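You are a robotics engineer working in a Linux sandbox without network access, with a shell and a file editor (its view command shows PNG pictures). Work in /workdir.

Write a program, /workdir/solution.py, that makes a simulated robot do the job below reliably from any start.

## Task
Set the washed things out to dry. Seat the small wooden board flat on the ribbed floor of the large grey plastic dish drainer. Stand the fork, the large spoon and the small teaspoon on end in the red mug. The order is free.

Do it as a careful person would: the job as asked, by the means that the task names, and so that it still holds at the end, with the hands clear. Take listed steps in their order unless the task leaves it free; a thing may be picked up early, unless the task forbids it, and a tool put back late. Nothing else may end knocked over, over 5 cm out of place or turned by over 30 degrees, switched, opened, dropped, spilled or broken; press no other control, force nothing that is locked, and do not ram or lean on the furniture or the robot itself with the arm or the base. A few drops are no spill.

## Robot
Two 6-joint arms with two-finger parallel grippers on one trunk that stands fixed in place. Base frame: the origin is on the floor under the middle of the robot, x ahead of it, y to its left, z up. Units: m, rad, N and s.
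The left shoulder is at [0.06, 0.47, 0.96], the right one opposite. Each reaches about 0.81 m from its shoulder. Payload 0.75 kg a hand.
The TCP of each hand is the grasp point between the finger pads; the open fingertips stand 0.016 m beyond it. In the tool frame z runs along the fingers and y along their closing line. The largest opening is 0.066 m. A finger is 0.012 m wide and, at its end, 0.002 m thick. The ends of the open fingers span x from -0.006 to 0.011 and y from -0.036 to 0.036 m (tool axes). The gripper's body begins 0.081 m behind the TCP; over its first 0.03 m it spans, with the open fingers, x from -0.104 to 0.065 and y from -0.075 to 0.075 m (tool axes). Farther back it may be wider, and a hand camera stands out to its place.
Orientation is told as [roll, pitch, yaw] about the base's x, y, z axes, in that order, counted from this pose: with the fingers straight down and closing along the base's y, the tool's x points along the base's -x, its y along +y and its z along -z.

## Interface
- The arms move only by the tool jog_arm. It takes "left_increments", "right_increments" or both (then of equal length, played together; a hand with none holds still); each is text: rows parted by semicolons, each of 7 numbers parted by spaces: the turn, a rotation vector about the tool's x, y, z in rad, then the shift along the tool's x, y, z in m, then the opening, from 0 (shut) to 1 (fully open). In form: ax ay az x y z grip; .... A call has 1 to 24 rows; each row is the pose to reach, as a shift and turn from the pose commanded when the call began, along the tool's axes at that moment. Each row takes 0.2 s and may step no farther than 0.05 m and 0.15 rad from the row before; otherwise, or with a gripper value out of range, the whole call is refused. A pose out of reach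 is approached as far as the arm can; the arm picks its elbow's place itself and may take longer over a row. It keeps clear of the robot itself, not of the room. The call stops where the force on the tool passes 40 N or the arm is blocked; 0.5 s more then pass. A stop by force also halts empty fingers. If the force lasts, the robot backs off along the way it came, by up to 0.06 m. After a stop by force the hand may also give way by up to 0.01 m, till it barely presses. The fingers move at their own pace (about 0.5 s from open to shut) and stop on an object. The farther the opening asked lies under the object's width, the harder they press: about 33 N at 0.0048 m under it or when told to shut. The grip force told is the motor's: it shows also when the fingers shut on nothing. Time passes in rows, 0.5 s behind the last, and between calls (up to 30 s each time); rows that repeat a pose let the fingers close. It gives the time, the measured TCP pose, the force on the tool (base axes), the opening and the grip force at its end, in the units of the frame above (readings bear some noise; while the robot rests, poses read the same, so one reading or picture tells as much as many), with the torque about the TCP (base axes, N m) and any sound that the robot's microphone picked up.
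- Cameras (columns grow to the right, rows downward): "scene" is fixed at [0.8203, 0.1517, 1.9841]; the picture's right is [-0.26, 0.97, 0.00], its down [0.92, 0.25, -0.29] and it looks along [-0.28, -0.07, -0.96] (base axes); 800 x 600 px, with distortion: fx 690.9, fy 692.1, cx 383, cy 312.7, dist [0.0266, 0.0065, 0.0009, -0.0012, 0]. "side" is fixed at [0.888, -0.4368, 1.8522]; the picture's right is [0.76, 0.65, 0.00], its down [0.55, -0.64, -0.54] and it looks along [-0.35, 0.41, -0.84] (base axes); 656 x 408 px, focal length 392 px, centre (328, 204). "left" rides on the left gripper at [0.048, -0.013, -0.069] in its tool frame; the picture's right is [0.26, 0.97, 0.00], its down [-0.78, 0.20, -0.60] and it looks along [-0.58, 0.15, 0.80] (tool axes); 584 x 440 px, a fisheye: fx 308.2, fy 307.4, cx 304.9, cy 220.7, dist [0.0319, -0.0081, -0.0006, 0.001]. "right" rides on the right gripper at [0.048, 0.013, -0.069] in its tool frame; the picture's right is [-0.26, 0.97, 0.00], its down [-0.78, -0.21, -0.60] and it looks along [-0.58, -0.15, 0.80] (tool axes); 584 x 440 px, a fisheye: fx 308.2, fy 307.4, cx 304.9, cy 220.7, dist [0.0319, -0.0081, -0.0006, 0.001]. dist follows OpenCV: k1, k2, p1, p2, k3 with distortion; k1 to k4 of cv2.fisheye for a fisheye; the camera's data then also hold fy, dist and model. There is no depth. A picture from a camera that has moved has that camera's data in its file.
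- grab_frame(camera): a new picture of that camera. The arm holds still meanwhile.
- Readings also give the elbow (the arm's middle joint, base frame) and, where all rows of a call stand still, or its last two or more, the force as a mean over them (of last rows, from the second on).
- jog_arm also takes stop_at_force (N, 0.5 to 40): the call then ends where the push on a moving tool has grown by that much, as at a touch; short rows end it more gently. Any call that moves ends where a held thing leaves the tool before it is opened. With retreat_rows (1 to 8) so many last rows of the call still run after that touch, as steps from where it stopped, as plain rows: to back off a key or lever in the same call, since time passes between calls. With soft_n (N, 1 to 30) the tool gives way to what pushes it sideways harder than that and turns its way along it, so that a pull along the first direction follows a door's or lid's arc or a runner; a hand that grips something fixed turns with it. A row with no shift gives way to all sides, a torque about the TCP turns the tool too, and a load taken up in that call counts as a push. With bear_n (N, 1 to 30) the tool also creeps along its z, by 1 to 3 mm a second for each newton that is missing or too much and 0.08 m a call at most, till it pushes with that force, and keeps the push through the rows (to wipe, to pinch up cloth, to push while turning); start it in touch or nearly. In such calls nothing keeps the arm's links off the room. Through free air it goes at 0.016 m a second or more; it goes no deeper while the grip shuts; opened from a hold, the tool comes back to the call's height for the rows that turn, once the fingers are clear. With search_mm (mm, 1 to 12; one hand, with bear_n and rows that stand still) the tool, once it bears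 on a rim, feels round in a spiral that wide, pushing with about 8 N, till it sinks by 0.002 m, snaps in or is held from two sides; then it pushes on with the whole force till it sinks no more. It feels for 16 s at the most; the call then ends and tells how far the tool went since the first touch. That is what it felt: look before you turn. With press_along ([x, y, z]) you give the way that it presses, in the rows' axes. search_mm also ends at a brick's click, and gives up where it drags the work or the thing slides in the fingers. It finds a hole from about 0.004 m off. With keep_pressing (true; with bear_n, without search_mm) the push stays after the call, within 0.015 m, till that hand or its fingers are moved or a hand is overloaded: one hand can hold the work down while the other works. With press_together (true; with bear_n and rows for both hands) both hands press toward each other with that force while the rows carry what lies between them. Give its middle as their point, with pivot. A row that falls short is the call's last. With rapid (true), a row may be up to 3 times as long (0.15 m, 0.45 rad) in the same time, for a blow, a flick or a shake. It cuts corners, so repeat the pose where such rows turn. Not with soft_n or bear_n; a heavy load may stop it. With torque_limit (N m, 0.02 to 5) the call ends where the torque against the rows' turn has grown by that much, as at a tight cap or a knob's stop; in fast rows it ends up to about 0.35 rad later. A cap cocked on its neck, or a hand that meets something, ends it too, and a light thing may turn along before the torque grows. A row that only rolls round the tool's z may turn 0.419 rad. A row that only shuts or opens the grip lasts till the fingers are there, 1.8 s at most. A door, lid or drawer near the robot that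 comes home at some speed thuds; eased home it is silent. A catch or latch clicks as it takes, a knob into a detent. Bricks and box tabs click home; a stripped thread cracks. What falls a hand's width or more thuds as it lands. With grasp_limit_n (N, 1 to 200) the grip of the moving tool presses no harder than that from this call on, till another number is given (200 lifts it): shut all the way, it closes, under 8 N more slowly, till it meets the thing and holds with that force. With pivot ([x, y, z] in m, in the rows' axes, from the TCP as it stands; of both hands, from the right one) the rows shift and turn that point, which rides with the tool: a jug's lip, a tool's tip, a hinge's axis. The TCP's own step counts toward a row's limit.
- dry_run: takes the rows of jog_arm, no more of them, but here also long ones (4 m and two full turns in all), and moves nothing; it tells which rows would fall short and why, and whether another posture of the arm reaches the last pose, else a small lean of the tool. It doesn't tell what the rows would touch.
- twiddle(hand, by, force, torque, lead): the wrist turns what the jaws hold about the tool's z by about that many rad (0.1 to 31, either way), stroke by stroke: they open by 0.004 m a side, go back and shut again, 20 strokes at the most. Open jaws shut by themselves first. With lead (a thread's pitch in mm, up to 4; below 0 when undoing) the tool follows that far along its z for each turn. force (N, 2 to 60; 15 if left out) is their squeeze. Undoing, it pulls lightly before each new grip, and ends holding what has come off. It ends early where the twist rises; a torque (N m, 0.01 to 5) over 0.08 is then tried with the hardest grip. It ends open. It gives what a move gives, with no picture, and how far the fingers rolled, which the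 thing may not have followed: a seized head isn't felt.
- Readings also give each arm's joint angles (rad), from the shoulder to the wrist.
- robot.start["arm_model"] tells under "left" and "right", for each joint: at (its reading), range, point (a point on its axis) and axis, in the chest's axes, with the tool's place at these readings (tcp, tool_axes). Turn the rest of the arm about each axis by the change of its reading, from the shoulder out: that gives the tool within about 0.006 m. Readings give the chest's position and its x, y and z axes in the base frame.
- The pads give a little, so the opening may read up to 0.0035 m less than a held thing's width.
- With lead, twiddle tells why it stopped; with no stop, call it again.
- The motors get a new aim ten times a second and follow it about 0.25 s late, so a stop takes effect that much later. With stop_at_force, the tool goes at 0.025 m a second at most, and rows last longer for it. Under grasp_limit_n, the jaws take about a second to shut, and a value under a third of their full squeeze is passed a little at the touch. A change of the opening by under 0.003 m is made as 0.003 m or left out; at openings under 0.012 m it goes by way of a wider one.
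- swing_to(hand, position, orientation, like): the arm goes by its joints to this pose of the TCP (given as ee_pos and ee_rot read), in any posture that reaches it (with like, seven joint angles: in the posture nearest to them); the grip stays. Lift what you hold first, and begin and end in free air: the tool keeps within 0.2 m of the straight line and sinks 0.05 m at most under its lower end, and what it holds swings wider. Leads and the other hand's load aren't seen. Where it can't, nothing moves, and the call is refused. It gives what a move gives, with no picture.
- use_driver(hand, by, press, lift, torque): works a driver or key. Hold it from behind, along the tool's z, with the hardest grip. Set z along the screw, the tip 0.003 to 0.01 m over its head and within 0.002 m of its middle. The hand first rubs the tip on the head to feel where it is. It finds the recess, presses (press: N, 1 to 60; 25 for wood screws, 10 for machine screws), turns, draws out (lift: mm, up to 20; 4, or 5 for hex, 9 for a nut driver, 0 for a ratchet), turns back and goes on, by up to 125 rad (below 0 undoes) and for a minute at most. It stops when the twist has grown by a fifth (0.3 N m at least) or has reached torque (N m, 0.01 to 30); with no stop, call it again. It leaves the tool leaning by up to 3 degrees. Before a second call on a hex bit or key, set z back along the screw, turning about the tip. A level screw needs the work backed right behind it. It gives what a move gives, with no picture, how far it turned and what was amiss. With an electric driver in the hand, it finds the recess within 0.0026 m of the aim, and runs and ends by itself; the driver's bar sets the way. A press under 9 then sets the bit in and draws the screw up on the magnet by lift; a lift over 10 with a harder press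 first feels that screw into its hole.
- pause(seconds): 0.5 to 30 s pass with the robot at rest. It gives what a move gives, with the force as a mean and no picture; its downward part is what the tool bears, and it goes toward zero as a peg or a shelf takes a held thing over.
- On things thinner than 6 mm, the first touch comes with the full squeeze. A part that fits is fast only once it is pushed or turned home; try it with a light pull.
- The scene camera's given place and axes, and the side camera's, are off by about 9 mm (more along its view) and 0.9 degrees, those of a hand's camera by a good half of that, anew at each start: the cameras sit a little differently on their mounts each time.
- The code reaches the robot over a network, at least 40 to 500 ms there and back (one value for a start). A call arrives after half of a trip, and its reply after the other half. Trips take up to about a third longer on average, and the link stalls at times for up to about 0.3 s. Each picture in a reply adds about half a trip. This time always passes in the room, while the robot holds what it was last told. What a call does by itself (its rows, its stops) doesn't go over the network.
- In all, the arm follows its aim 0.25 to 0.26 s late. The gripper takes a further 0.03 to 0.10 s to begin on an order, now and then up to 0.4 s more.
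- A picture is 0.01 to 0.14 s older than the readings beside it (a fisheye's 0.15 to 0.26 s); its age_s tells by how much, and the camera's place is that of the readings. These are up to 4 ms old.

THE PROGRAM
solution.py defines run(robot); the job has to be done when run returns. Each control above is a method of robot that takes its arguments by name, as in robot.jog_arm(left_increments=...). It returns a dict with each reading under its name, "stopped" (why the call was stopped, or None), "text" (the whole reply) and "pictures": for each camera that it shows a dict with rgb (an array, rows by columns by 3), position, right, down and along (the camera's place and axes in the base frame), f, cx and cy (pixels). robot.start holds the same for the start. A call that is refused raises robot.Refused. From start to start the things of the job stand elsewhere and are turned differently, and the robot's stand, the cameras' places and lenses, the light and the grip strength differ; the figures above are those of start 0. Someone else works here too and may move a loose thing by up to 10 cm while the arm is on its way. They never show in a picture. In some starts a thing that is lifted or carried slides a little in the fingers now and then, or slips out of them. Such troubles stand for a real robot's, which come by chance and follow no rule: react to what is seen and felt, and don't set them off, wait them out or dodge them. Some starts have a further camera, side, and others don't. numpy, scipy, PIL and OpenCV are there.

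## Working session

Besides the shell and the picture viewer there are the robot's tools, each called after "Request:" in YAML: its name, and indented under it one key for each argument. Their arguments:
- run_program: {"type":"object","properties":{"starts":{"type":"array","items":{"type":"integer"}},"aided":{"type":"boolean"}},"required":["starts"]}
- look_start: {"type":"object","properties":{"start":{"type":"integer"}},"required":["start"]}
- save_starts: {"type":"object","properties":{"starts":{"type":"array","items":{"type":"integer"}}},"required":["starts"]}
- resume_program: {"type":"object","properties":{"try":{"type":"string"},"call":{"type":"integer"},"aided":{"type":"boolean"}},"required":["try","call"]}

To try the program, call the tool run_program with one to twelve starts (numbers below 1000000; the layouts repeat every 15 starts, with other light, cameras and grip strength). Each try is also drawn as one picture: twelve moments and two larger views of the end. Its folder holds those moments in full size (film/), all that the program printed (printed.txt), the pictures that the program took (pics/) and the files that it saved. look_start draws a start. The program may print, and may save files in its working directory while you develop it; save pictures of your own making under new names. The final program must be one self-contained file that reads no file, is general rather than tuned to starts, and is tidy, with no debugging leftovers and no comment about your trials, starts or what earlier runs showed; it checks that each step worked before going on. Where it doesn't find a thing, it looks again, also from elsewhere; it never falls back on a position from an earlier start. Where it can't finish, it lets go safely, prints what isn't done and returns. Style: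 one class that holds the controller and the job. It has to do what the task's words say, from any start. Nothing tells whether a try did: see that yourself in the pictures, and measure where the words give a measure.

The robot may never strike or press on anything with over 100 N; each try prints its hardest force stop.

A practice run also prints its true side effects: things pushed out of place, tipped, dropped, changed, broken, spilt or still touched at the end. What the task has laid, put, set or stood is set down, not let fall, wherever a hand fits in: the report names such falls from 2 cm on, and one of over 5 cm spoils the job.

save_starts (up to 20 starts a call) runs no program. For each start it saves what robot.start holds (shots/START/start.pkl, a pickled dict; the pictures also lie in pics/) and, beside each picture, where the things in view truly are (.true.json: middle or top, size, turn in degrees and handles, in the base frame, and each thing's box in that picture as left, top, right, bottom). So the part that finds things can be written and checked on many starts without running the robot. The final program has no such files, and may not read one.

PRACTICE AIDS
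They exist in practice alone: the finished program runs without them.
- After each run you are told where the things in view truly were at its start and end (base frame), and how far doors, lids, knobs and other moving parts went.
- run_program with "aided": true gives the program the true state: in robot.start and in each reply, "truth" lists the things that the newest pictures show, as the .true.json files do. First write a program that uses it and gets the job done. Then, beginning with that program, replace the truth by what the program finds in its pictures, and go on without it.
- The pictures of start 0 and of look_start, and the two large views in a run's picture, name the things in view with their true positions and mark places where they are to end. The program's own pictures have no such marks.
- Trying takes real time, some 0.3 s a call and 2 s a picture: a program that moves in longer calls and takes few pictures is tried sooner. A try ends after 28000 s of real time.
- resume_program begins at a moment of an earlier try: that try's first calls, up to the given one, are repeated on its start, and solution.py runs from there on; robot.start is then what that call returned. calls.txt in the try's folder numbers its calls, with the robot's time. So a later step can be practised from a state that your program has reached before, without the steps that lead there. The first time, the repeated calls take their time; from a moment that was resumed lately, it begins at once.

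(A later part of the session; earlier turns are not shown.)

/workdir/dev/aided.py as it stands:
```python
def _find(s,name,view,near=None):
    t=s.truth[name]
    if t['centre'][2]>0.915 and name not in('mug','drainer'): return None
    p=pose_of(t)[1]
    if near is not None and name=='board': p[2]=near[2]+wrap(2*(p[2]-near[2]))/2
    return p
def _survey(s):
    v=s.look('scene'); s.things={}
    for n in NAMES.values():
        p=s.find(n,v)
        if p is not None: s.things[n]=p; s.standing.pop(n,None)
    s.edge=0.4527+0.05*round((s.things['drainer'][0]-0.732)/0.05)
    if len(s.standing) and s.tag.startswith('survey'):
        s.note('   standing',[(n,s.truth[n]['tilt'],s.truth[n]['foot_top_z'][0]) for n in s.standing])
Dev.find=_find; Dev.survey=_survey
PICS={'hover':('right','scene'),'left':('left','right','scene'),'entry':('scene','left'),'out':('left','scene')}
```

```bash
cd /workdir && ls -la . src dev && cat build.sh && wc -l src/*
```

```text
.:
total 124
drwxr-xr-x  8 agent agent  4096 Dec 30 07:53 .
drwxr-xr-x 22 root  root   4096 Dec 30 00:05 ..
-rwxr-xr-x  1 agent agent   269 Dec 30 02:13 build.sh
drwxr-xr-x  2 agent agent  4096 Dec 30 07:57 dev
-rwxr-xr-x  1 agent agent   219 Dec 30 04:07 nn.sh
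drwxr-xr-x  2 agent agent  4096 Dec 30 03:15 pics
drwxr-xr-x 31 agent agent  4096 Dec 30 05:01 runs
drwxr-xr-x 17 agent agent  4096 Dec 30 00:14 shots
-rw-r--r--  1 agent agent 67777 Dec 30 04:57 solution.py
drwxr-xr-x  2 agent agent  4096 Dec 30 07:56 src
drwxr-xr-x  3 agent agent  4096 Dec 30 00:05 start0
-rw-r--r--  1 agent agent  1443 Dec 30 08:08 t_.py
-rw-r--r--  1 agent agent   864 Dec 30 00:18 tools_m.py

dev:
total 540
drwxr-xr-x 2 agent agent   4096 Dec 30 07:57 .
drwxr-xr-x 8 agent agent   4096 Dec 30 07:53 ..
-rw-r--r-- 1 agent agent    780 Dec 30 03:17 aided.py
-rw-r--r-- 1 agent agent   1837 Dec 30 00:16 base.py
-rw-r--r-- 1 agent agent   2052 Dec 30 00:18 cam.py
-rw-r--r-- 1 agent agent   1673 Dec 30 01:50 exp.py
-rw-r--r-- 1 agent agent   1132 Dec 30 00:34 fit1.py
-rw-r--r-- 1 agent agent   2019 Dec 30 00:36 fit2.py
-rw-r--r-- 1 agent agent   3079 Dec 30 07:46 fit3.py
-rw-r--r-- 1 agent agent   1064 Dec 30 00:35 getobs.py
-rw-r--r-- 1 agent agent   1588 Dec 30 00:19 kin.py
-rw-r--r-- 1 agent agent   3334 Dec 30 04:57 logged.py
-rw-r--r-- 1 agent agent 471155 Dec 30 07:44 matches.pkl
-rw-r--r-- 1 agent agent   4220 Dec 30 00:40 mot.py
-rw-r--r-- 1 agent agent   3363 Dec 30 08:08 off.py
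-rw-r--r-- 1 agent agent   3238 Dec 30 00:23 reg.py
-rw-r--r-- 1 agent agent    519 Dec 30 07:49 scenes.py
-rw-r--r-- 1 agent agent    864 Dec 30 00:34 tools_m.py
-rw-r--r-- 1 agent agent    939 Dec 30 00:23 truecam.py

src:
total 100
drwxr-xr-x 2 agent agent  4096 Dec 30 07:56 .
drwxr-xr-x 8 agent agent  4096 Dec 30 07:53 ..
-rw-r--r-- 1 agent agent 22647 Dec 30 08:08 a_head.py
-rw-r--r-- 1 agent agent  6256 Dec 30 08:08 b_motion.py
-rw-r--r-- 1 agent agent  7351 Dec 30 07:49 c_calib.py
-rw-r--r-- 1 agent agent  9159 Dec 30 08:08 d_see.py
-rw-r--r-- 1 agent agent 23225 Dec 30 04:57 e_plan.py
-rw-r--r-- 1 agent agent 12389 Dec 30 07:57 f_job.py
#!/bin/bash
cd /workdir
case $1 in
 final) cat src/[a-z]_*.py > solution.py;;
 dev) cat src/[a-z]_*.py dev/logged.py > solution.py;;
 aided) cat src/[a-z]_*.py dev/logged.py dev/aided.py > solution.py;;
esac
python -c "import ast;ast.parse(open('solution.py').read())"
  463 src/a_head.py
  119 src/b_motion.py
  131 src/c_calib.py
  140 src/d_see.py
  341 src/e_plan.py
  273 src/f_job.py
 1467 total
```

```bash
cd /workdir && cat src/a_head.py
```

```text
"""Stands the cutlery in the red mug and lays the small board in the dish drainer.

Both arms are first calibrated against the scene camera by the counter's grain. Things are found by their
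outlines, and every pose is planned against a model of the gripper and of what stands on the counter.
"""
from itertools import product
from types import SimpleNamespace as Record

import cv2
import numpy as np
from scipy.optimize import least_squares, minimize
from scipy.spatial.transform import Rotation

# The arms. Joints: waist, shoulder, elbow, forearm roll, wrist pitch, wrist roll.
HANDS = ("right", "left")
SHOULDER = {"right": np.array([0.06, -0.47, 0.96]), "left": np.array([0.06, 0.47, 0.96])}
JOINT_SIGN = {"right": np.ones(6), "left": np.array([-1.0, 1, 1, -1, 1, -1])}
UPPER_ARM, FOREARM, WRIST_TO_TCP = np.array([0.06, 0.0, 0.3]), 0.3, 0.2
TOOL_ON_WRIST = np.array([[0.0, 0, 1], [0, 1, 0], [-1, 0, 0]])
FINGERS_DOWN = np.diag([-1.0, 1, -1])
JOINT_MIN = np.array([-3.05, -1.81, 0.035, -3.05, -1.83, -3.05])
JOINT_MAX = np.array([3.05, 1.22, 3.10, 3.05, 2.19, 3.05])
ELBOW_MIN = 0.7  # stretched farther, the joints' friction reads as a force over the limit
LAG_RISING = np.array([-0.002, 0.008, -0.003, -0.004, -0.002, -0.006])  # reading less command, as a joint rises
LAG_FALLING = np.array([0.002, 0.042, 0.012, 0.004, 0.008, 0.006])

# The gripper, in tool axes. Finger sections: z, least x, most x, thickness. Body boxes: two corners.
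HALF_OPENING = 0.033
GRASP_OPENING, RELEASE_OPENING, PINCH_OPENING = 0.5, 0.4, 0.6
FINGERTIP = np.array([0.003, 0.0, 0.016])
CAMERA_PLACE = np.array([0.048, 0.0, -0.069])
FINGER_SECTIONS = np.array([[16, -4, 11, 3], [0, -9, 13, 9], [-20, -18, 20, 18], [-40, -28, 28, 27],
                            [-60, -32, 32, 35], [-80, -32, 32, 35]]) / 1000
BODY_BOXES = np.array([[[-36, -75, -105], [33, 75, -80]], [[33, -22, -105], [66, 28, -72]],
                       [[-38, -25, -230], [25, 25, -105]], [[-115, -35, -148], [-38, 35, -103]]]) / 1000

# The things. Cutlery: distances from the handle's end, and the half widths there.
COUNTER_Z, EDGE_RADIUS, EDGE_DEPTH = 0.9, 0.012, 0.025
CUTLERY = {
    "teaspoon": ([0, .094, .098, .105, .115, .125, .132, .135], [.0075, .0033, .008, .012, .014, .012, .007, .002]),
    "large spoon": ([0, .129, .134, .143, .157, .171, .181, .185], [.008, .0033, .011, .0165, .019, .016, .009, .002]),
    "fork": ([0, .137, .143, .150, .162, .195], [.008, .0033, .008, .012, .012, .0115]),
}
MUG_RADIUS, MUG_INNER, MUG_FLOOR, MUG_RIM = 0.04, 0.036, 0.905, 0.992
MUG_HANDLE = np.insert([[.05, .974], [.06, .972], [.068, .962], [.07, .95], [.066, .938], [.056, .928]], 1, 0, axis=1)
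BOARD_HALF, BOARD_THICKNESS = np.array([0.0675, 0.06]), 0.008
DRAINER_HALF, DRAINER_RIM, DRAINER_FLOOR = np.array([0.197, 0.155]), 0.99, 0.92
RIBS_OFFSET, RIBS_HALF = -0.03, np.array([0.125, 0.1])  # the ribbed floor, along and across the drainer
BOARD_INSET = 0.028  # how far inside the counter's edge the board's middle stays
PRESS_TILT = 0.62  # tilted farther, the fingertips lose their hold on what they draw
BOARD_LIFT = np.array([0.06, 0.0, 0.13])
EXTENT = {"mug": (0.08, MUG_RIM), "drainer": (0.25, DRAINER_RIM)}  # radius and top of the tall things
DOUBT = 0.3  # what a point of an outline counts against a pose, where it is seen and has no support
THINGS = ("drainer", "mug", "board", *CUTLERY)
FAR = 0.045  # gaps wider than this don't count

# Poses with a view of bare counter: heading and distance from the shoulder, height, tilt, roll and lean.
CALIBRATION_POSES = {
    "right": [(.6, .5, 1.06, .4, 0, -.4), (0, .45, 1.1, 0, -1.2, .4), (.1, .45, 1.1, 1, 0, .4), (.3, .5, 1.1, 1, .4, -.4),
              (.6, .55, 1.1, 1, 1.2, -.4), (.5, .65, 1.1, 1, 2, .4), (.1, .5, 1.08, .2, 2.8, .4)],
    "left": [(-.9, .6, 1.06, .6, -.4, .4), (-.9, .45, 1.1, 1, -2.4, .4), (-.5, .55, 1.08, .4, 0, -.4),
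             (-.7, .5, 1.1, 1, .4, .4), (-.5, .6, 1.1, 1, .8, -.4), (-.6, .6, 1.1, 1, 2, -.4), (-.5, .5, 1.1, .2, 2.4, -.4)],
}
# Where the hands search for what the scene camera doesn't show: hand, distance from the counter's edge, and y.
LOOKOUTS = (("right", 0.12, -0.3), ("right", 0.12, -0.1), ("right", 0.12, -0.52), ("right", 0.28, -0.3),
            ("left", 0.12, 0.02), ("left", 0.28, 0.3))

UP = np.array([0.0, 0.0, 1.0])


def about(axis, angle):
    """Rotation matrices about the x, y or z axis (0, 1, 2)."""
    i, j = (axis + 1) % 3, (axis + 2) % 3
    matrix = np.zeros(np.shape(angle) + (3, 3))
    matrix[..., axis, axis] = 1
    matrix[..., i, i] = matrix[..., j, j] = np.cos(angle)
    matrix[..., j, i] = np.sin(angle)
    matrix[..., i, j] = -np.sin(angle)
    return matrix


def turn(vector):
    return Rotation.from_rotvec(vector).as_matrix()


def turn_between(axes, goal):
    """The rotation vector, in the first axes, that leads to the second."""
    return Rotation.from_matrix(axes.T @ goal).as_rotvec()


def wrap(angle):
    return (angle + np.pi) % (2 * np.pi) - np.pi


def along(heading):
    return np.stack([np.cos(heading), np.sin(heading), np.zeros(np.shape(heading))], -1)


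def norm(vectors):
    return np.linalg.norm(vectors, axis=-1)


def apply(axes, vectors):
    return np.einsum("...ij,...j->...i", axes, vectors)


def placed(position, axes, points):
    """Points that ride with one pose or with many, in the base frame."""
    return position[..., None, :] + points @ np.swapaxes(axes, -1, -2)


def grid(*values):
    """All combinations of the values, one flat array for each argument."""
    return [a.ravel() for a in np.meshgrid(*values, indexing="ij")]


def tool_axes(heading, tilt, roll=0.0, lean=0.0):
    """Fingers down, tilted forward along the heading, leaned sideways and rolled about themselves."""
    return about(2, heading) @ about(1, -tilt) @ about(0, lean) @ FINGERS_DOWN @ about(2, roll)


def euler(axes):
    matrix = axes @ FINGERS_DOWN
    yaw = np.arctan2(matrix[1, 0], matrix[0, 0])
    rest = about(2, -yaw) @ matrix
    return [float(np.arctan2(-rest[1, 2], rest[1, 1])), float(np.arctan2(-rest[2, 0], rest[0, 0])), float(yaw)]


def elbow_of(hand, q):
    return SHOULDER[hand] + about(2, q[..., 0]) @ about(1, q[..., 1]) @ UPPER_ARM


def forward(hand, q):
    """Position and axes of the TCP at these joint angles."""
    forearm = about(2, q[..., 0]) @ about(1, q[..., 1] + q[..., 2] - np.pi / 2)
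    axes = forearm @ about(0, q[..., 3]) @ about(1, q[..., 4]) @ about(0, q[..., 5]) @ TOOL_ON_WRIST
    return elbow_of(hand, q) + forearm[..., 0] * FOREARM + axes[..., 2] * WRIST_TO_TCP, axes


def inverse(hand, position, axes, flip):
    """Joint angles for TCP poses, with the wrist bent up where flip is set; nan where out of reach."""
    wrist = position - axes[..., 2] * WRIST_TO_TCP - SHOULDER[hand]
    upper, slant, span = norm(UPPER_ARM), np.arctan2(UPPER_ARM[0], UPPER_ARM[2]), norm(wrist)
    with np.errstate(invalid="ignore"):
        at_shoulder = np.arccos((upper ** 2 + span ** 2 - FOREARM ** 2) / (2 * upper * span))
        at_elbow = np.arccos((upper ** 2 + FOREARM ** 2 - span ** 2) / (2 * upper * FOREARM))
    waist = np.arctan2(wrist[..., 1], wrist[..., 0])
    shoulder = np.arctan2(norm(wrist[..., :2]), wrist[..., 2]) - at_shoulder - slant
    elbow = np.pi - at_elbow + slant
    rest = about(1, np.pi / 2 - shoulder - elbow) @ about(2, -waist) @ axes @ TOOL_ON_WRIST.T
    sign = np.where(flip, -1.0, 1.0)
    return np.stack([waist, shoulder, elbow, np.arctan2(sign * rest[..., 1, 0], -sign * rest[..., 2, 0]),
                     sign * np.arccos(np.clip(rest[..., 0, 0], -1, 1)),
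                     np.arctan2(sign * rest[..., 0, 1], sign * rest[..., 0, 2])], -1)


def nearest(hand, position, axes, like):
    """The joint angles for one pose that lie nearest to the given ones."""
    both = [inverse(hand, position, axes, flip) for flip in (False, True)]
    return min(both, key=lambda q: np.abs(q - like).sum())


def comfortable(q, margin=0.15):
    """Whether the arm can work in these postures."""
    return np.all((q > JOINT_MIN + margin) & (q < JOINT_MAX - margin), -1) & (q[..., 2] > ELBOW_MIN)


def smooth(q, then):
    """Whether the arm can work in both postures and go from one to the other without turning its wrist over."""
    return comfortable(q) & comfortable(then) & (np.abs(q - then).max(-1) < 0.9)


def effort(q, then):
    """The cost of carrying a thing from one posture to another; straightening the wrist on the way counts extra."""
    return 0.08 * np.abs(q - then).sum(-1) + 0.4 * (q[..., 4] * then[..., 4] < 0)


def paced(hand, q, goal):
    """Postures from one to another, each about a row's length after the one before."""
    positions, axes = forward(hand, np.linspace(q, goal, 21))
    turns = [norm(turn_between(a, b)) for a, b in zip(axes, axes[1:])]
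    rows = 20 * max(norm(np.diff(positions, axis=0)).max() / 0.035, max(turns) / 0.12, np.abs(goal - q).max() / 3)
    return np.linspace(q, goal, int(rows) + 2)[1:]


def bearing(hand, point):
    return np.arctan2(point[1] - SHOULDER[hand][1], point[0] - SHOULDER[hand][0])


def hovering(axes):
    """The way from a pose on the counter to where the hand hovers before it."""
    return 0.02 * UP - 0.035 * axes[..., 2]


def leaving(axes):
    """The way that the hand backs off what it has stood in the mug."""
    return 0.012 * UP - 0.05 * axes[..., 2]


def finger_points(opening):
    """Points on the edges of both fingers."""
    heights = np.array([16, 8, 0, -10, -20, -30, -40, -50, -60, -75]) / 1000
    low, high, thick = (np.interp(-heights, -FINGER_SECTIONS[:, 0], FINGER_SECTIONS[:, k]) for k in (1, 2, 3))
    edges = [(low, 0 * thick), (high, 0 * thick), (0.4 * low, thick), (0.4 * high, thick)]
    return np.concatenate([np.c_[x, side * (opening * HALF_OPENING + y), heights] for x, y in edges for side in (1, -1)])


def box_points(low, high, spacing):
    """Points on the faces of a box."""
    points = np.c_[tuple(grid(*[np.linspace(a, b, int((b - a) / spacing) + 2) for a, b in zip(low, high)]))]
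    return points[np.any(np.isclose(points, low) | np.isclose(points, high), axis=1)]


BODY_POINTS = np.concatenate([box_points(low, high, 0.024) for low, high in BODY_BOXES])


def box_distance(points, pose, half, top):
    """Signed distance to an upright box without a bottom; the pose is x, y and heading."""
    beyond = np.abs((points[..., :2] - pose[:2]) @ about(2, pose[2])[:2, :2]) - half
    return step_distance(step_distance(beyond[..., 0], beyond[..., 1]), points[..., 2] - top)


def rod_distance(points, start, end, radius):
    share = np.clip((points - start) @ (end - start) / np.sum((end - start) ** 2), 0, 1)
    return norm(points - start - share[..., None] * (end - start)) - radius


def arm_distance(points, hand, q):
    """Distance to an arm in one posture."""
    position, axes = forward(hand, q)
    tips, palm, wrist, plate, far_plate = placed(position, axes, np.array(
        [[0, 0, -0.02], [0, 0, -0.09], [0, 0, -WRIST_TO_TCP], [-0.04, 0, -0.125], [-0.09, 0, -0.125]]))
    rods = ((tips, palm, 0.055), (palm, (palm + wrist) / 2, 0.085), (palm, wrist, 0.05), (plate, far_plate, 0.045),
            (wrist, elbow_of(hand, q), 0.05))
    return np.min([rod_distance(points, *rod) for rod in rods], 0)


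def other(hand):
    return HANDS[1 - HANDS.index(hand)]


def step_distance(beside, above):
    """Signed distance to a slab, from how far a point lies beside and above it."""
    return np.hypot(np.maximum(beside, 0), np.maximum(above, 0)) + np.minimum(np.maximum(beside, above), 0)


def length_of(name):
    return CUTLERY[name][0][-1]


def ends_of(name, pose):
    """The handle's end and the head's tip of a lying piece of cutlery."""
    return np.r_[pose[:2], COUNTER_Z + 0.003] + np.outer([-0.5, 0.5], length_of(name) * along(pose[2]))


def skeleton(name, pose):
    """Three rods that stand for a lying piece of cutlery: its shaft and both edges of its head."""
    (stations, widths), (handle, tip) = CUTLERY[name], ends_of(name, pose)
    head, aside = np.array([handle + (stations[1] + 0.004) * along(pose[2]), tip]), max(widths) * along(pose[2] + np.pi / 2)
    return np.array([[handle, tip], head + aside, head - aside])


def rod_points(rods):
    return np.concatenate([np.linspace(start, end, int(norm(end - start) / 0.014) + 2) for start, end in rods])


def footprint(name, pose):
    """Points that mark the room which the board or a piece of cutlery takes on the counter."""
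    if name == "board":
        points = box_points(np.r_[-BOARD_HALF, 0], np.r_[BOARD_HALF, 0], 0.02)
    else:
        stations = np.linspace(0, length_of(name), 16)
        points = np.concatenate([np.c_[stations - stations[-1] / 2, side * np.interp(stations, *CUTLERY[name]), 0 * stations]
                                 for side in (1, -1)])
    return placed(np.r_[pose[:2], COUNTER_Z + 0.004], about(2, pose[2]), points)


def carried(position, axes, pose, new_pose):
    """A pose of the tool, moved along with a thing from one place on the counter to another."""
    change = about(2, new_pose[2] - pose[2])
    return (position - np.r_[pose[:2], 0]) @ change.T + np.r_[new_pose[:2], 0], change @ axes


def project(view, points):
    """Pixel columns and rows of points in the base frame."""
    x, y, z = np.moveaxis((points - view.position) @ view.axes, -1, 0)
    k = view.dist
    if view.fisheye:
        radius = np.hypot(x, y) + 1e-9
        angle = np.arctan2(radius, z)
        scale = angle * np.polyval([k[3], k[2], k[1], k[0], 1], np.minimum(angle, 1.4) ** 2) / radius
        flat = [x * scale, y * scale]
    else:
        a, b = (np.clip(v / np.maximum(z, 1e-3), -3, 3) for v in (x, y))
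        square = a * a + b * b
        scale = np.polyval([k[4], k[1], k[0], 1], np.minimum(square, 1))
        flat = [a * scale + 2 * k[2] * a * b + k[3] * (square + 2 * a * a),
                b * scale + 2 * k[3] * a * b + k[2] * (square + 2 * b * b)]
    return (np.stack(flat, -1) * view.focal + view.centre).astype(np.float32)


def top_view(view, image, box, height, step):
    """An image of the view redrawn on a level plane (rows along x, columns along y), and where it is seen."""
    x, y = np.meshgrid(np.arange(box[0], box[1], step), np.arange(box[2], box[3], step), indexing="ij")
    points = np.stack([x, y, np.full_like(x, height)], -1)
    pixels, distance = project(view, points), norm(points - view.position)
    pixel_size = distance / view.focal[0]
    drawn = cv2.remap(image, pixels, None, cv2.INTER_LINEAR)
    for ratio in (2, 4):
        fine = step > ratio * pixel_size
        if fine.any():
            drawn[fine] = cv2.remap(cv2.GaussianBlur(image, (0, 0), 0.6 * ratio), pixels, None, cv2.INTER_LINEAR)[fine]
    sharp = pixel_size * distance < 0.005 * (view.position[2] - height)
    return drawn, sharp & (x > view.front) & (cv2.remap(view.free, pixels, None, cv2.INTER_NEAREST) > 0)


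def blur(image, seen, sigma):
    weight = seen.astype(np.float32)
    return cv2.GaussianBlur(image * weight, (0, 0), sigma) / (cv2.GaussianBlur(weight, (0, 0), sigma) + 1e-4)


def brightness(view):
    return view.rgb.mean(-1, dtype=np.float32)


def whiteness(view):
    return cv2.min(cv2.min(view.rgb[..., 0], view.rgb[..., 1]), view.rgb[..., 2]).astype(np.float32)


def warmth(view):
    return 2 * (view.rgb[..., 0].astype(np.float32) - view.rgb[..., 2])


def redness(view):
    """Which pixels have the mug's red, unlike the yellow and brown of wood."""
    red, green, blue = np.moveaxis(np.log(cv2.blur(view.rgb, (3, 3)) + np.float32(12)), -1, 0)
    return (np.minimum(red - green - 0.15, red + blue - 2 * green) > 0.15).astype(np.float32)


def sample(image, pixels):
    return cv2.remap(image, pixels.astype(np.float32), None, cv2.INTER_LINEAR)


def slopes(view, image, box, height, step):
    """The way that an image falls off on a level plane, at most 1 long, and as a third channel where it is seen."""
    drawn, seen = top_view(view, image, box, height, step)
    falling = -np.dstack(np.gradient(blur(drawn, seen, 1)))
    seen = cv2.erode(seen.astype(np.float32), np.ones((3, 3)))[..., None]
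    steepest = cv2.dilate(norm(falling), np.ones((3, 3)))[..., None]
    return np.dstack([seen * falling / np.hypot(steepest, 5), seen])


def contour(corners, spacing):
    """Points along a polygon that runs anticlockwise, and the outward normals there."""
    corners = np.c_[corners, np.zeros(len(corners))]
    sides = np.roll(corners, -1, 0) - corners
    counts = np.maximum(np.round(norm(sides) / spacing), 1).astype(int)
    points = [corner + np.outer((np.arange(count) + 0.5) / count, side) for corner, side, count in zip(corners, sides, counts)]
    return np.concatenate(points), np.repeat(np.cross(sides, UP) / norm(sides)[:, None], counts, 0)


def rounded_box(half, radius):
    angles = (np.arange(16) + 0.5) * np.pi / 8
    return (np.sign(along(angles)) * np.r_[half - radius, 0] + radius * along(angles))[:, :2]


def outline_of(name):
    """What a thing is known by: its outline, in parts, and the image in which it is brighter than what is around it.

    Low and high are the heights of its near and far sides; where it is shaded, it may as well be darker.
    """
    if name in CUTLERY:
        stations, widths = np.array(CUTLERY[name])
        flank = np.c_[stations - stations[-1] / 2, -widths]
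        points, normals = contour(np.r_[flank, flank[::-1] * [1, -1]], 0.003)
        head = points[:, 0] > flank[1, 0]
        return Record(points=points, normals=normals, parts=2 * head + (points[:, 1] > 0), image=whiteness, step=0.003,
                      low=np.where(head, 0.006, 0.002), high=np.where(head, 0.006, 0.004), shaded=head, sweep=2 * np.pi)
    if name == "board":
        points, normals = contour(BOARD_HALF * [[1, -1], [1, 1], [-1, 1], [-1, -1]], 0.004)
        return Record(points=points, normals=normals, parts=np.round(normals @ [1, 2, 0]), image=warmth, step=0.004,
                      low=0.0, high=BOARD_THICKNESS, shaded=False, sweep=np.pi)
    if name == "mug":
        ring, rim = along(np.arange(48) * np.pi / 24), MUG_RIM - COUNTER_Z
        return Record(points=np.r_[(MUG_INNER - 0.001) * ring, (MUG_RADIUS + 0.001) * ring], normals=np.r_[ring, -ring],
                      parts=np.arange(96) // 48, image=warmth, step=0.002, low=rim, high=rim, shaded=False, sweep=0.0)
    (outer, outward), (inner, inward) = (contour(rounded_box(DRAINER_HALF - band, 0.034 - band), 0.01) for band in (0, 0.015))
    rim = DRAINER_RIM - COUNTER_Z
    return Record(points=np.r_[outer, inner], normals=np.r_[outward, -inward], parts=np.arange(len(outer) + len(inner)) < len(outer),
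                  image=whiteness, step=0.005, low=rim, high=rim, shaded=False, sweep=2.0)


def around(pose, reach):
    return pose[0] - reach, pose[0] + reach, pose[1] - reach, pose[1] + reach


def search(outline, view, box, headings, level):
    """The poses in a box, on a coarse grid, at which an outline has most support in a view."""
    step, half = outline.step, int(norm(outline.points).max() / outline.step) + 1
    field = slopes(view, outline.image(view), np.add(box, half * step * np.array([-1, 1, -1, 1])), level + np.mean(outline.high), step)
    scores = []
    for heading in headings:
        template, cells = np.zeros((2 * half + 1, 2 * half + 1, 3), np.float32), outline.points @ about(2, heading).T / step
        np.add.at(template, tuple(np.round(cells[:, :2] + half).astype(int).T), outline.normals @ about(2, heading).T - DOUBT * UP)
        scores.append(cv2.matchTemplate(field, template, cv2.TM_CCORR))
    best, heading = np.max(scores, 0), headings[np.argmax(scores, 0)]
    peaks = np.argwhere((best == cv2.dilate(best, np.ones((9, 9)))) & (best > max(0.35 * best.max(), 3)))
    peaks = peaks[np.argsort(-best[tuple(peaks.T)])[:7]]
    return np.c_[peaks * step + [box[0], box[2]], heading[tuple(peaks.T)]]


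def refine(outline, view, pose, level):
    """Fits an outline to a view from a pose close by, and tells how much of it is seen and how well it is borne out."""
    step, radius, height = 0.4 * outline.step, norm(outline.points).max(), level + np.mean(outline.high)
    box = around(pose, radius + 0.02)
    field = slopes(view, outline.image(view), box, height, step)

    def support(poses):
        axes = about(2, poses[:, 2])
        rays = placed(poses * [1, 1, 0], axes, outline.points) - view.position * [1, 1, 0]
        normals = outline.normals @ np.swapaxes(axes, 1, 2)
        heights = level + np.where(np.sum(normals * rays, -1) < 0, outline.low, outline.high)
        flat = view.position + rays * ((view.position[2] - height) / (view.position[2] - heights))[..., None]
        found = sample(field, (flat[..., 1::-1] - [box[2], box[0]]) / step)
        evidence = np.sum(found * normals, -1)
        return np.maximum(evidence, -0.6 * evidence, where=outline.shaded, out=evidence), found[..., 2]

    moves = np.c_[tuple(grid(*[np.arange(-3, 4)] * 2, np.arange(-3, 4) / radius if outline.sweep else [0]))]
    for scale in (1.2, 1.2, 0.5, 0.2):
        poses = pose + scale * step * moves
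        evidence, seen = support(poses)
        k = np.argmax(np.sum(evidence - DOUBT * seen, -1) - 0.01 * scale * norm(moves[:, :2]))
        pose = poses[k]
    evidence, seen = evidence[k], seen[k]
    parts = [evidence[part].sum() / seen[part].sum() for part in outline.parts == np.unique(outline.parts)[:, None]
             if seen[part].mean() > 0.3]
    return Record(pose=pose, share=seen.mean(), support=np.sum(evidence - DOUBT * seen),
                  average=evidence.sum() / (seen.sum() + 1), least=min(parts, default=0.0))


def fits_of(outline, view, box, headings, level):
    """The fits of an outline in a box, at headings between two bounds."""
    count = int((headings[1] - headings[0]) * norm(outline.points).max() / (1.3 * outline.step)) + 1
    return [refine(outline, view, pose, level) for pose in search(outline, view, box, np.linspace(*headings, count), level)]


def grain(view, box, step):
    """The counter's fine pattern as the view shows it from above."""
    image, seen = top_view(view, np.log(brightness(view) + 12), box, COUNTER_Z, step)
    wood = cv2.blur(top_view(view, warmth(view), box, COUNTER_Z, step)[0], (5, 5)) > 90
    seen &= cv2.dilate(wood.astype(np.uint8), np.ones((7, 7))) == 0
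    detail = blur(image, seen, 1) - blur(image, seen, 5)
    return (detail / np.sqrt(blur(detail ** 2, seen, 10) + 1e-4) * seen).astype(np.float32), seen


class Setback(Exception):
    """A step did not work; the job looks again and tries anew."""


class Refusal(Setback):
    """The robot refused a call and has not moved."""
```

```bash
cd /workdir && cat src/b_motion.py
```

```text
class DryingJob:
    """The controller of both arms and the job that they do."""

    def __init__(self, robot):
        self.robot = robot
        self.readings = robot.start
        self.command = dict.fromkeys(HANDS)  # commanded joint angles, None when they aren't known
        self.moved = set()  # the hand that has only just come to rest
        self.opening = dict.fromkeys(HANDS, 1.0)
        self.load = dict.fromkeys(HANDS)  # points of what a hand holds, in tool axes
        self.errors = np.zeros((5, 6))  # scene camera's pose; of each arm its joints' zeros and its camera's mount
        self.matches = []
        self.edge = 0.4  # x of the counter's front edge; a safe guess until it has been seen
        self.things = {}  # x, y and heading of what lies on the counter
        self.standing = {}  # the skeletons of the cutlery in the mug
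        self.seated = None  # the board's pose on the ribs, once it has been seen to lie flat there
        self.searches = []  # for each search that was in vain, what it didn't find
        self.holding = None
        self.way_out = dict.fromkeys(HANDS)  # a pose in free air, for a hand that is in a tight place
        self.shifts = dict.fromkeys(CUTLERY, 0)
        self.tries = dict.fromkeys(["board", *CUTLERY], 0)
        self.random = np.random.default_rng(0)

    # ---- Moving -------------------------------------------------------------------------------------------

    def call(self, control, **arguments):
        try:
            reply = getattr(self.robot, control)(**arguments)
        except self.robot.Refused as refusal:
            raise Refusal(f"{control} was refused: {refusal}")
        if control != "grab_frame":
            self.readings = reply
        return reply

    def read_joints(self, hand):
        return np.array(self.readings[hand + "_joint angles"])[[0, 1, 3, 4, 5, 6]] * JOINT_SIGN[hand]

    def zeros(self, hand):
        return self.errors[1 + 2 * HANDS.index(hand)]

    def joints(self, hand):
        return self.read_joints(hand) + self.zeros(hand)

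    def pose(self, hand):
        return forward(hand, self.joints(hand))

    def check(self, hand, reply):
        """Notes a move. After a stop the commanded pose is unknown and the step has failed."""
        self.moved = {hand}
        if reply["stopped"]:
            self.command[hand] = None
            raise Setback(reply["stopped"])

    def swing(self, hand, q):
        """Goes by the joints to a posture, allowing for how they trail."""
        rising = np.clip((q - self.joints(hand)) / 0.01, -1, 1) / 2 + 0.5
        command = q - self.zeros(hand) - rising * LAG_RISING - (1 - rising) * LAG_FALLING
        position, axes = forward(hand, command)
        reply = self.call("swing_to", hand=hand, position=position.tolist(), orientation=euler(axes),
                          like=np.insert(command * JOINT_SIGN[hand], 2, 0.0).tolist())
        self.command[hand] = command
        self.check(hand, reply)

    def jog(self, hand, rows, **options):
        text = ";".join(" ".join(f"{value:.5f}" for value in row) for row in rows)
        self.check(hand, self.call("jog_arm", **{hand + "_increments": text}, **options))

    def follow(self, hand, path, opening):
        """Leads the arm through closely spaced postures, commanding each joint ahead by its lag."""
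        if self.command[hand] is None:
            self.swing(hand, self.joints(hand))
        q, commands = self.joints(hand), [self.command[hand]]
        lag = self.read_joints(hand) - commands[0]
        short = np.abs(path[-1] - q) < 0.05
        rising = np.where(short, np.minimum(lag, LAG_RISING), LAG_RISING)
        falling = np.where(short, np.maximum(lag, LAG_FALLING), LAG_FALLING)
        for goal in path:
            lag = lag + (np.where(goal > q, rising, falling) - lag) * np.minimum(1, np.abs(goal - q) / 0.01)
            q, command = goal, goal - self.zeros(hand) - lag
            (a, a_axes), (b, b_axes) = forward(hand, commands[-1]), forward(hand, command)
            parts = int(max(norm(b - a) / 0.04, norm(turn_between(a_axes, b_axes)) / 0.13)) + 1
            commands += list(np.linspace(commands[-1], command, parts + 1)[1:])
        commands.append(commands[-1])
        openings = np.r_[np.linspace(self.opening[hand], opening, len(commands) - 1), opening]
        self.opening[hand] = opening
        for first in range(0, len(commands) - 1, 24):
            positions, axes = forward(hand, np.array(commands[first:first + 25]))
            self.jog(hand, [[*turn_between(axes[0], axes[k]), *(positions[k] - positions[0]) @ axes[0],
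                             openings[first + k]] for k in range(1, len(positions))])
        self.command[hand] = nearest(hand, *forward(hand, commands[-1]), self.read_joints(hand))
        if not np.abs(self.command[hand] - self.read_joints(hand)).max() < 0.15:
            self.command[hand] = None

    def line(self, hand, position, axes=None, opening=None, step=0.02):
        """Moves the TCP in a straight line, by about one step a row."""
        start, start_axes = self.pose(hand)
        rotation = np.zeros(3) if axes is None else turn_between(start_axes, axes)
        parts = int(max(norm(position - start) / step, norm(rotation) / (4 * step))) + 1
        path = [self.joints(hand)]
        for share in np.linspace(0, 1, parts + 1)[1:]:
            path.append(nearest(hand, start + (position - start) * share, start_axes @ turn(rotation * share), path[-1]))
        if not np.all((np.array(path[1:]) > JOINT_MIN - 0.05) & (np.array(path[1:]) < JOINT_MAX + 0.05)):
            raise Setback("a pose is out of reach")
        self.follow(hand, path[1:], self.opening[hand] if opening is None else opening)

    def settle(self, hand, position, axes, opening=None, step=0.02):
        """Moves in a line and corrects what the soft joints leave over."""
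        for _ in range(3):
            self.line(hand, position, axes, opening, step)
            if norm(self.pose(hand)[0] - position) < 0.0025:
                break

    def grip(self, hand, opening):
        self.opening[hand] = opening
        self.jog(hand, [[0, 0, 0, 0, 0, 0, opening]] * 3)

    def width(self, hand):
        return self.readings[hand + "_width"]
```

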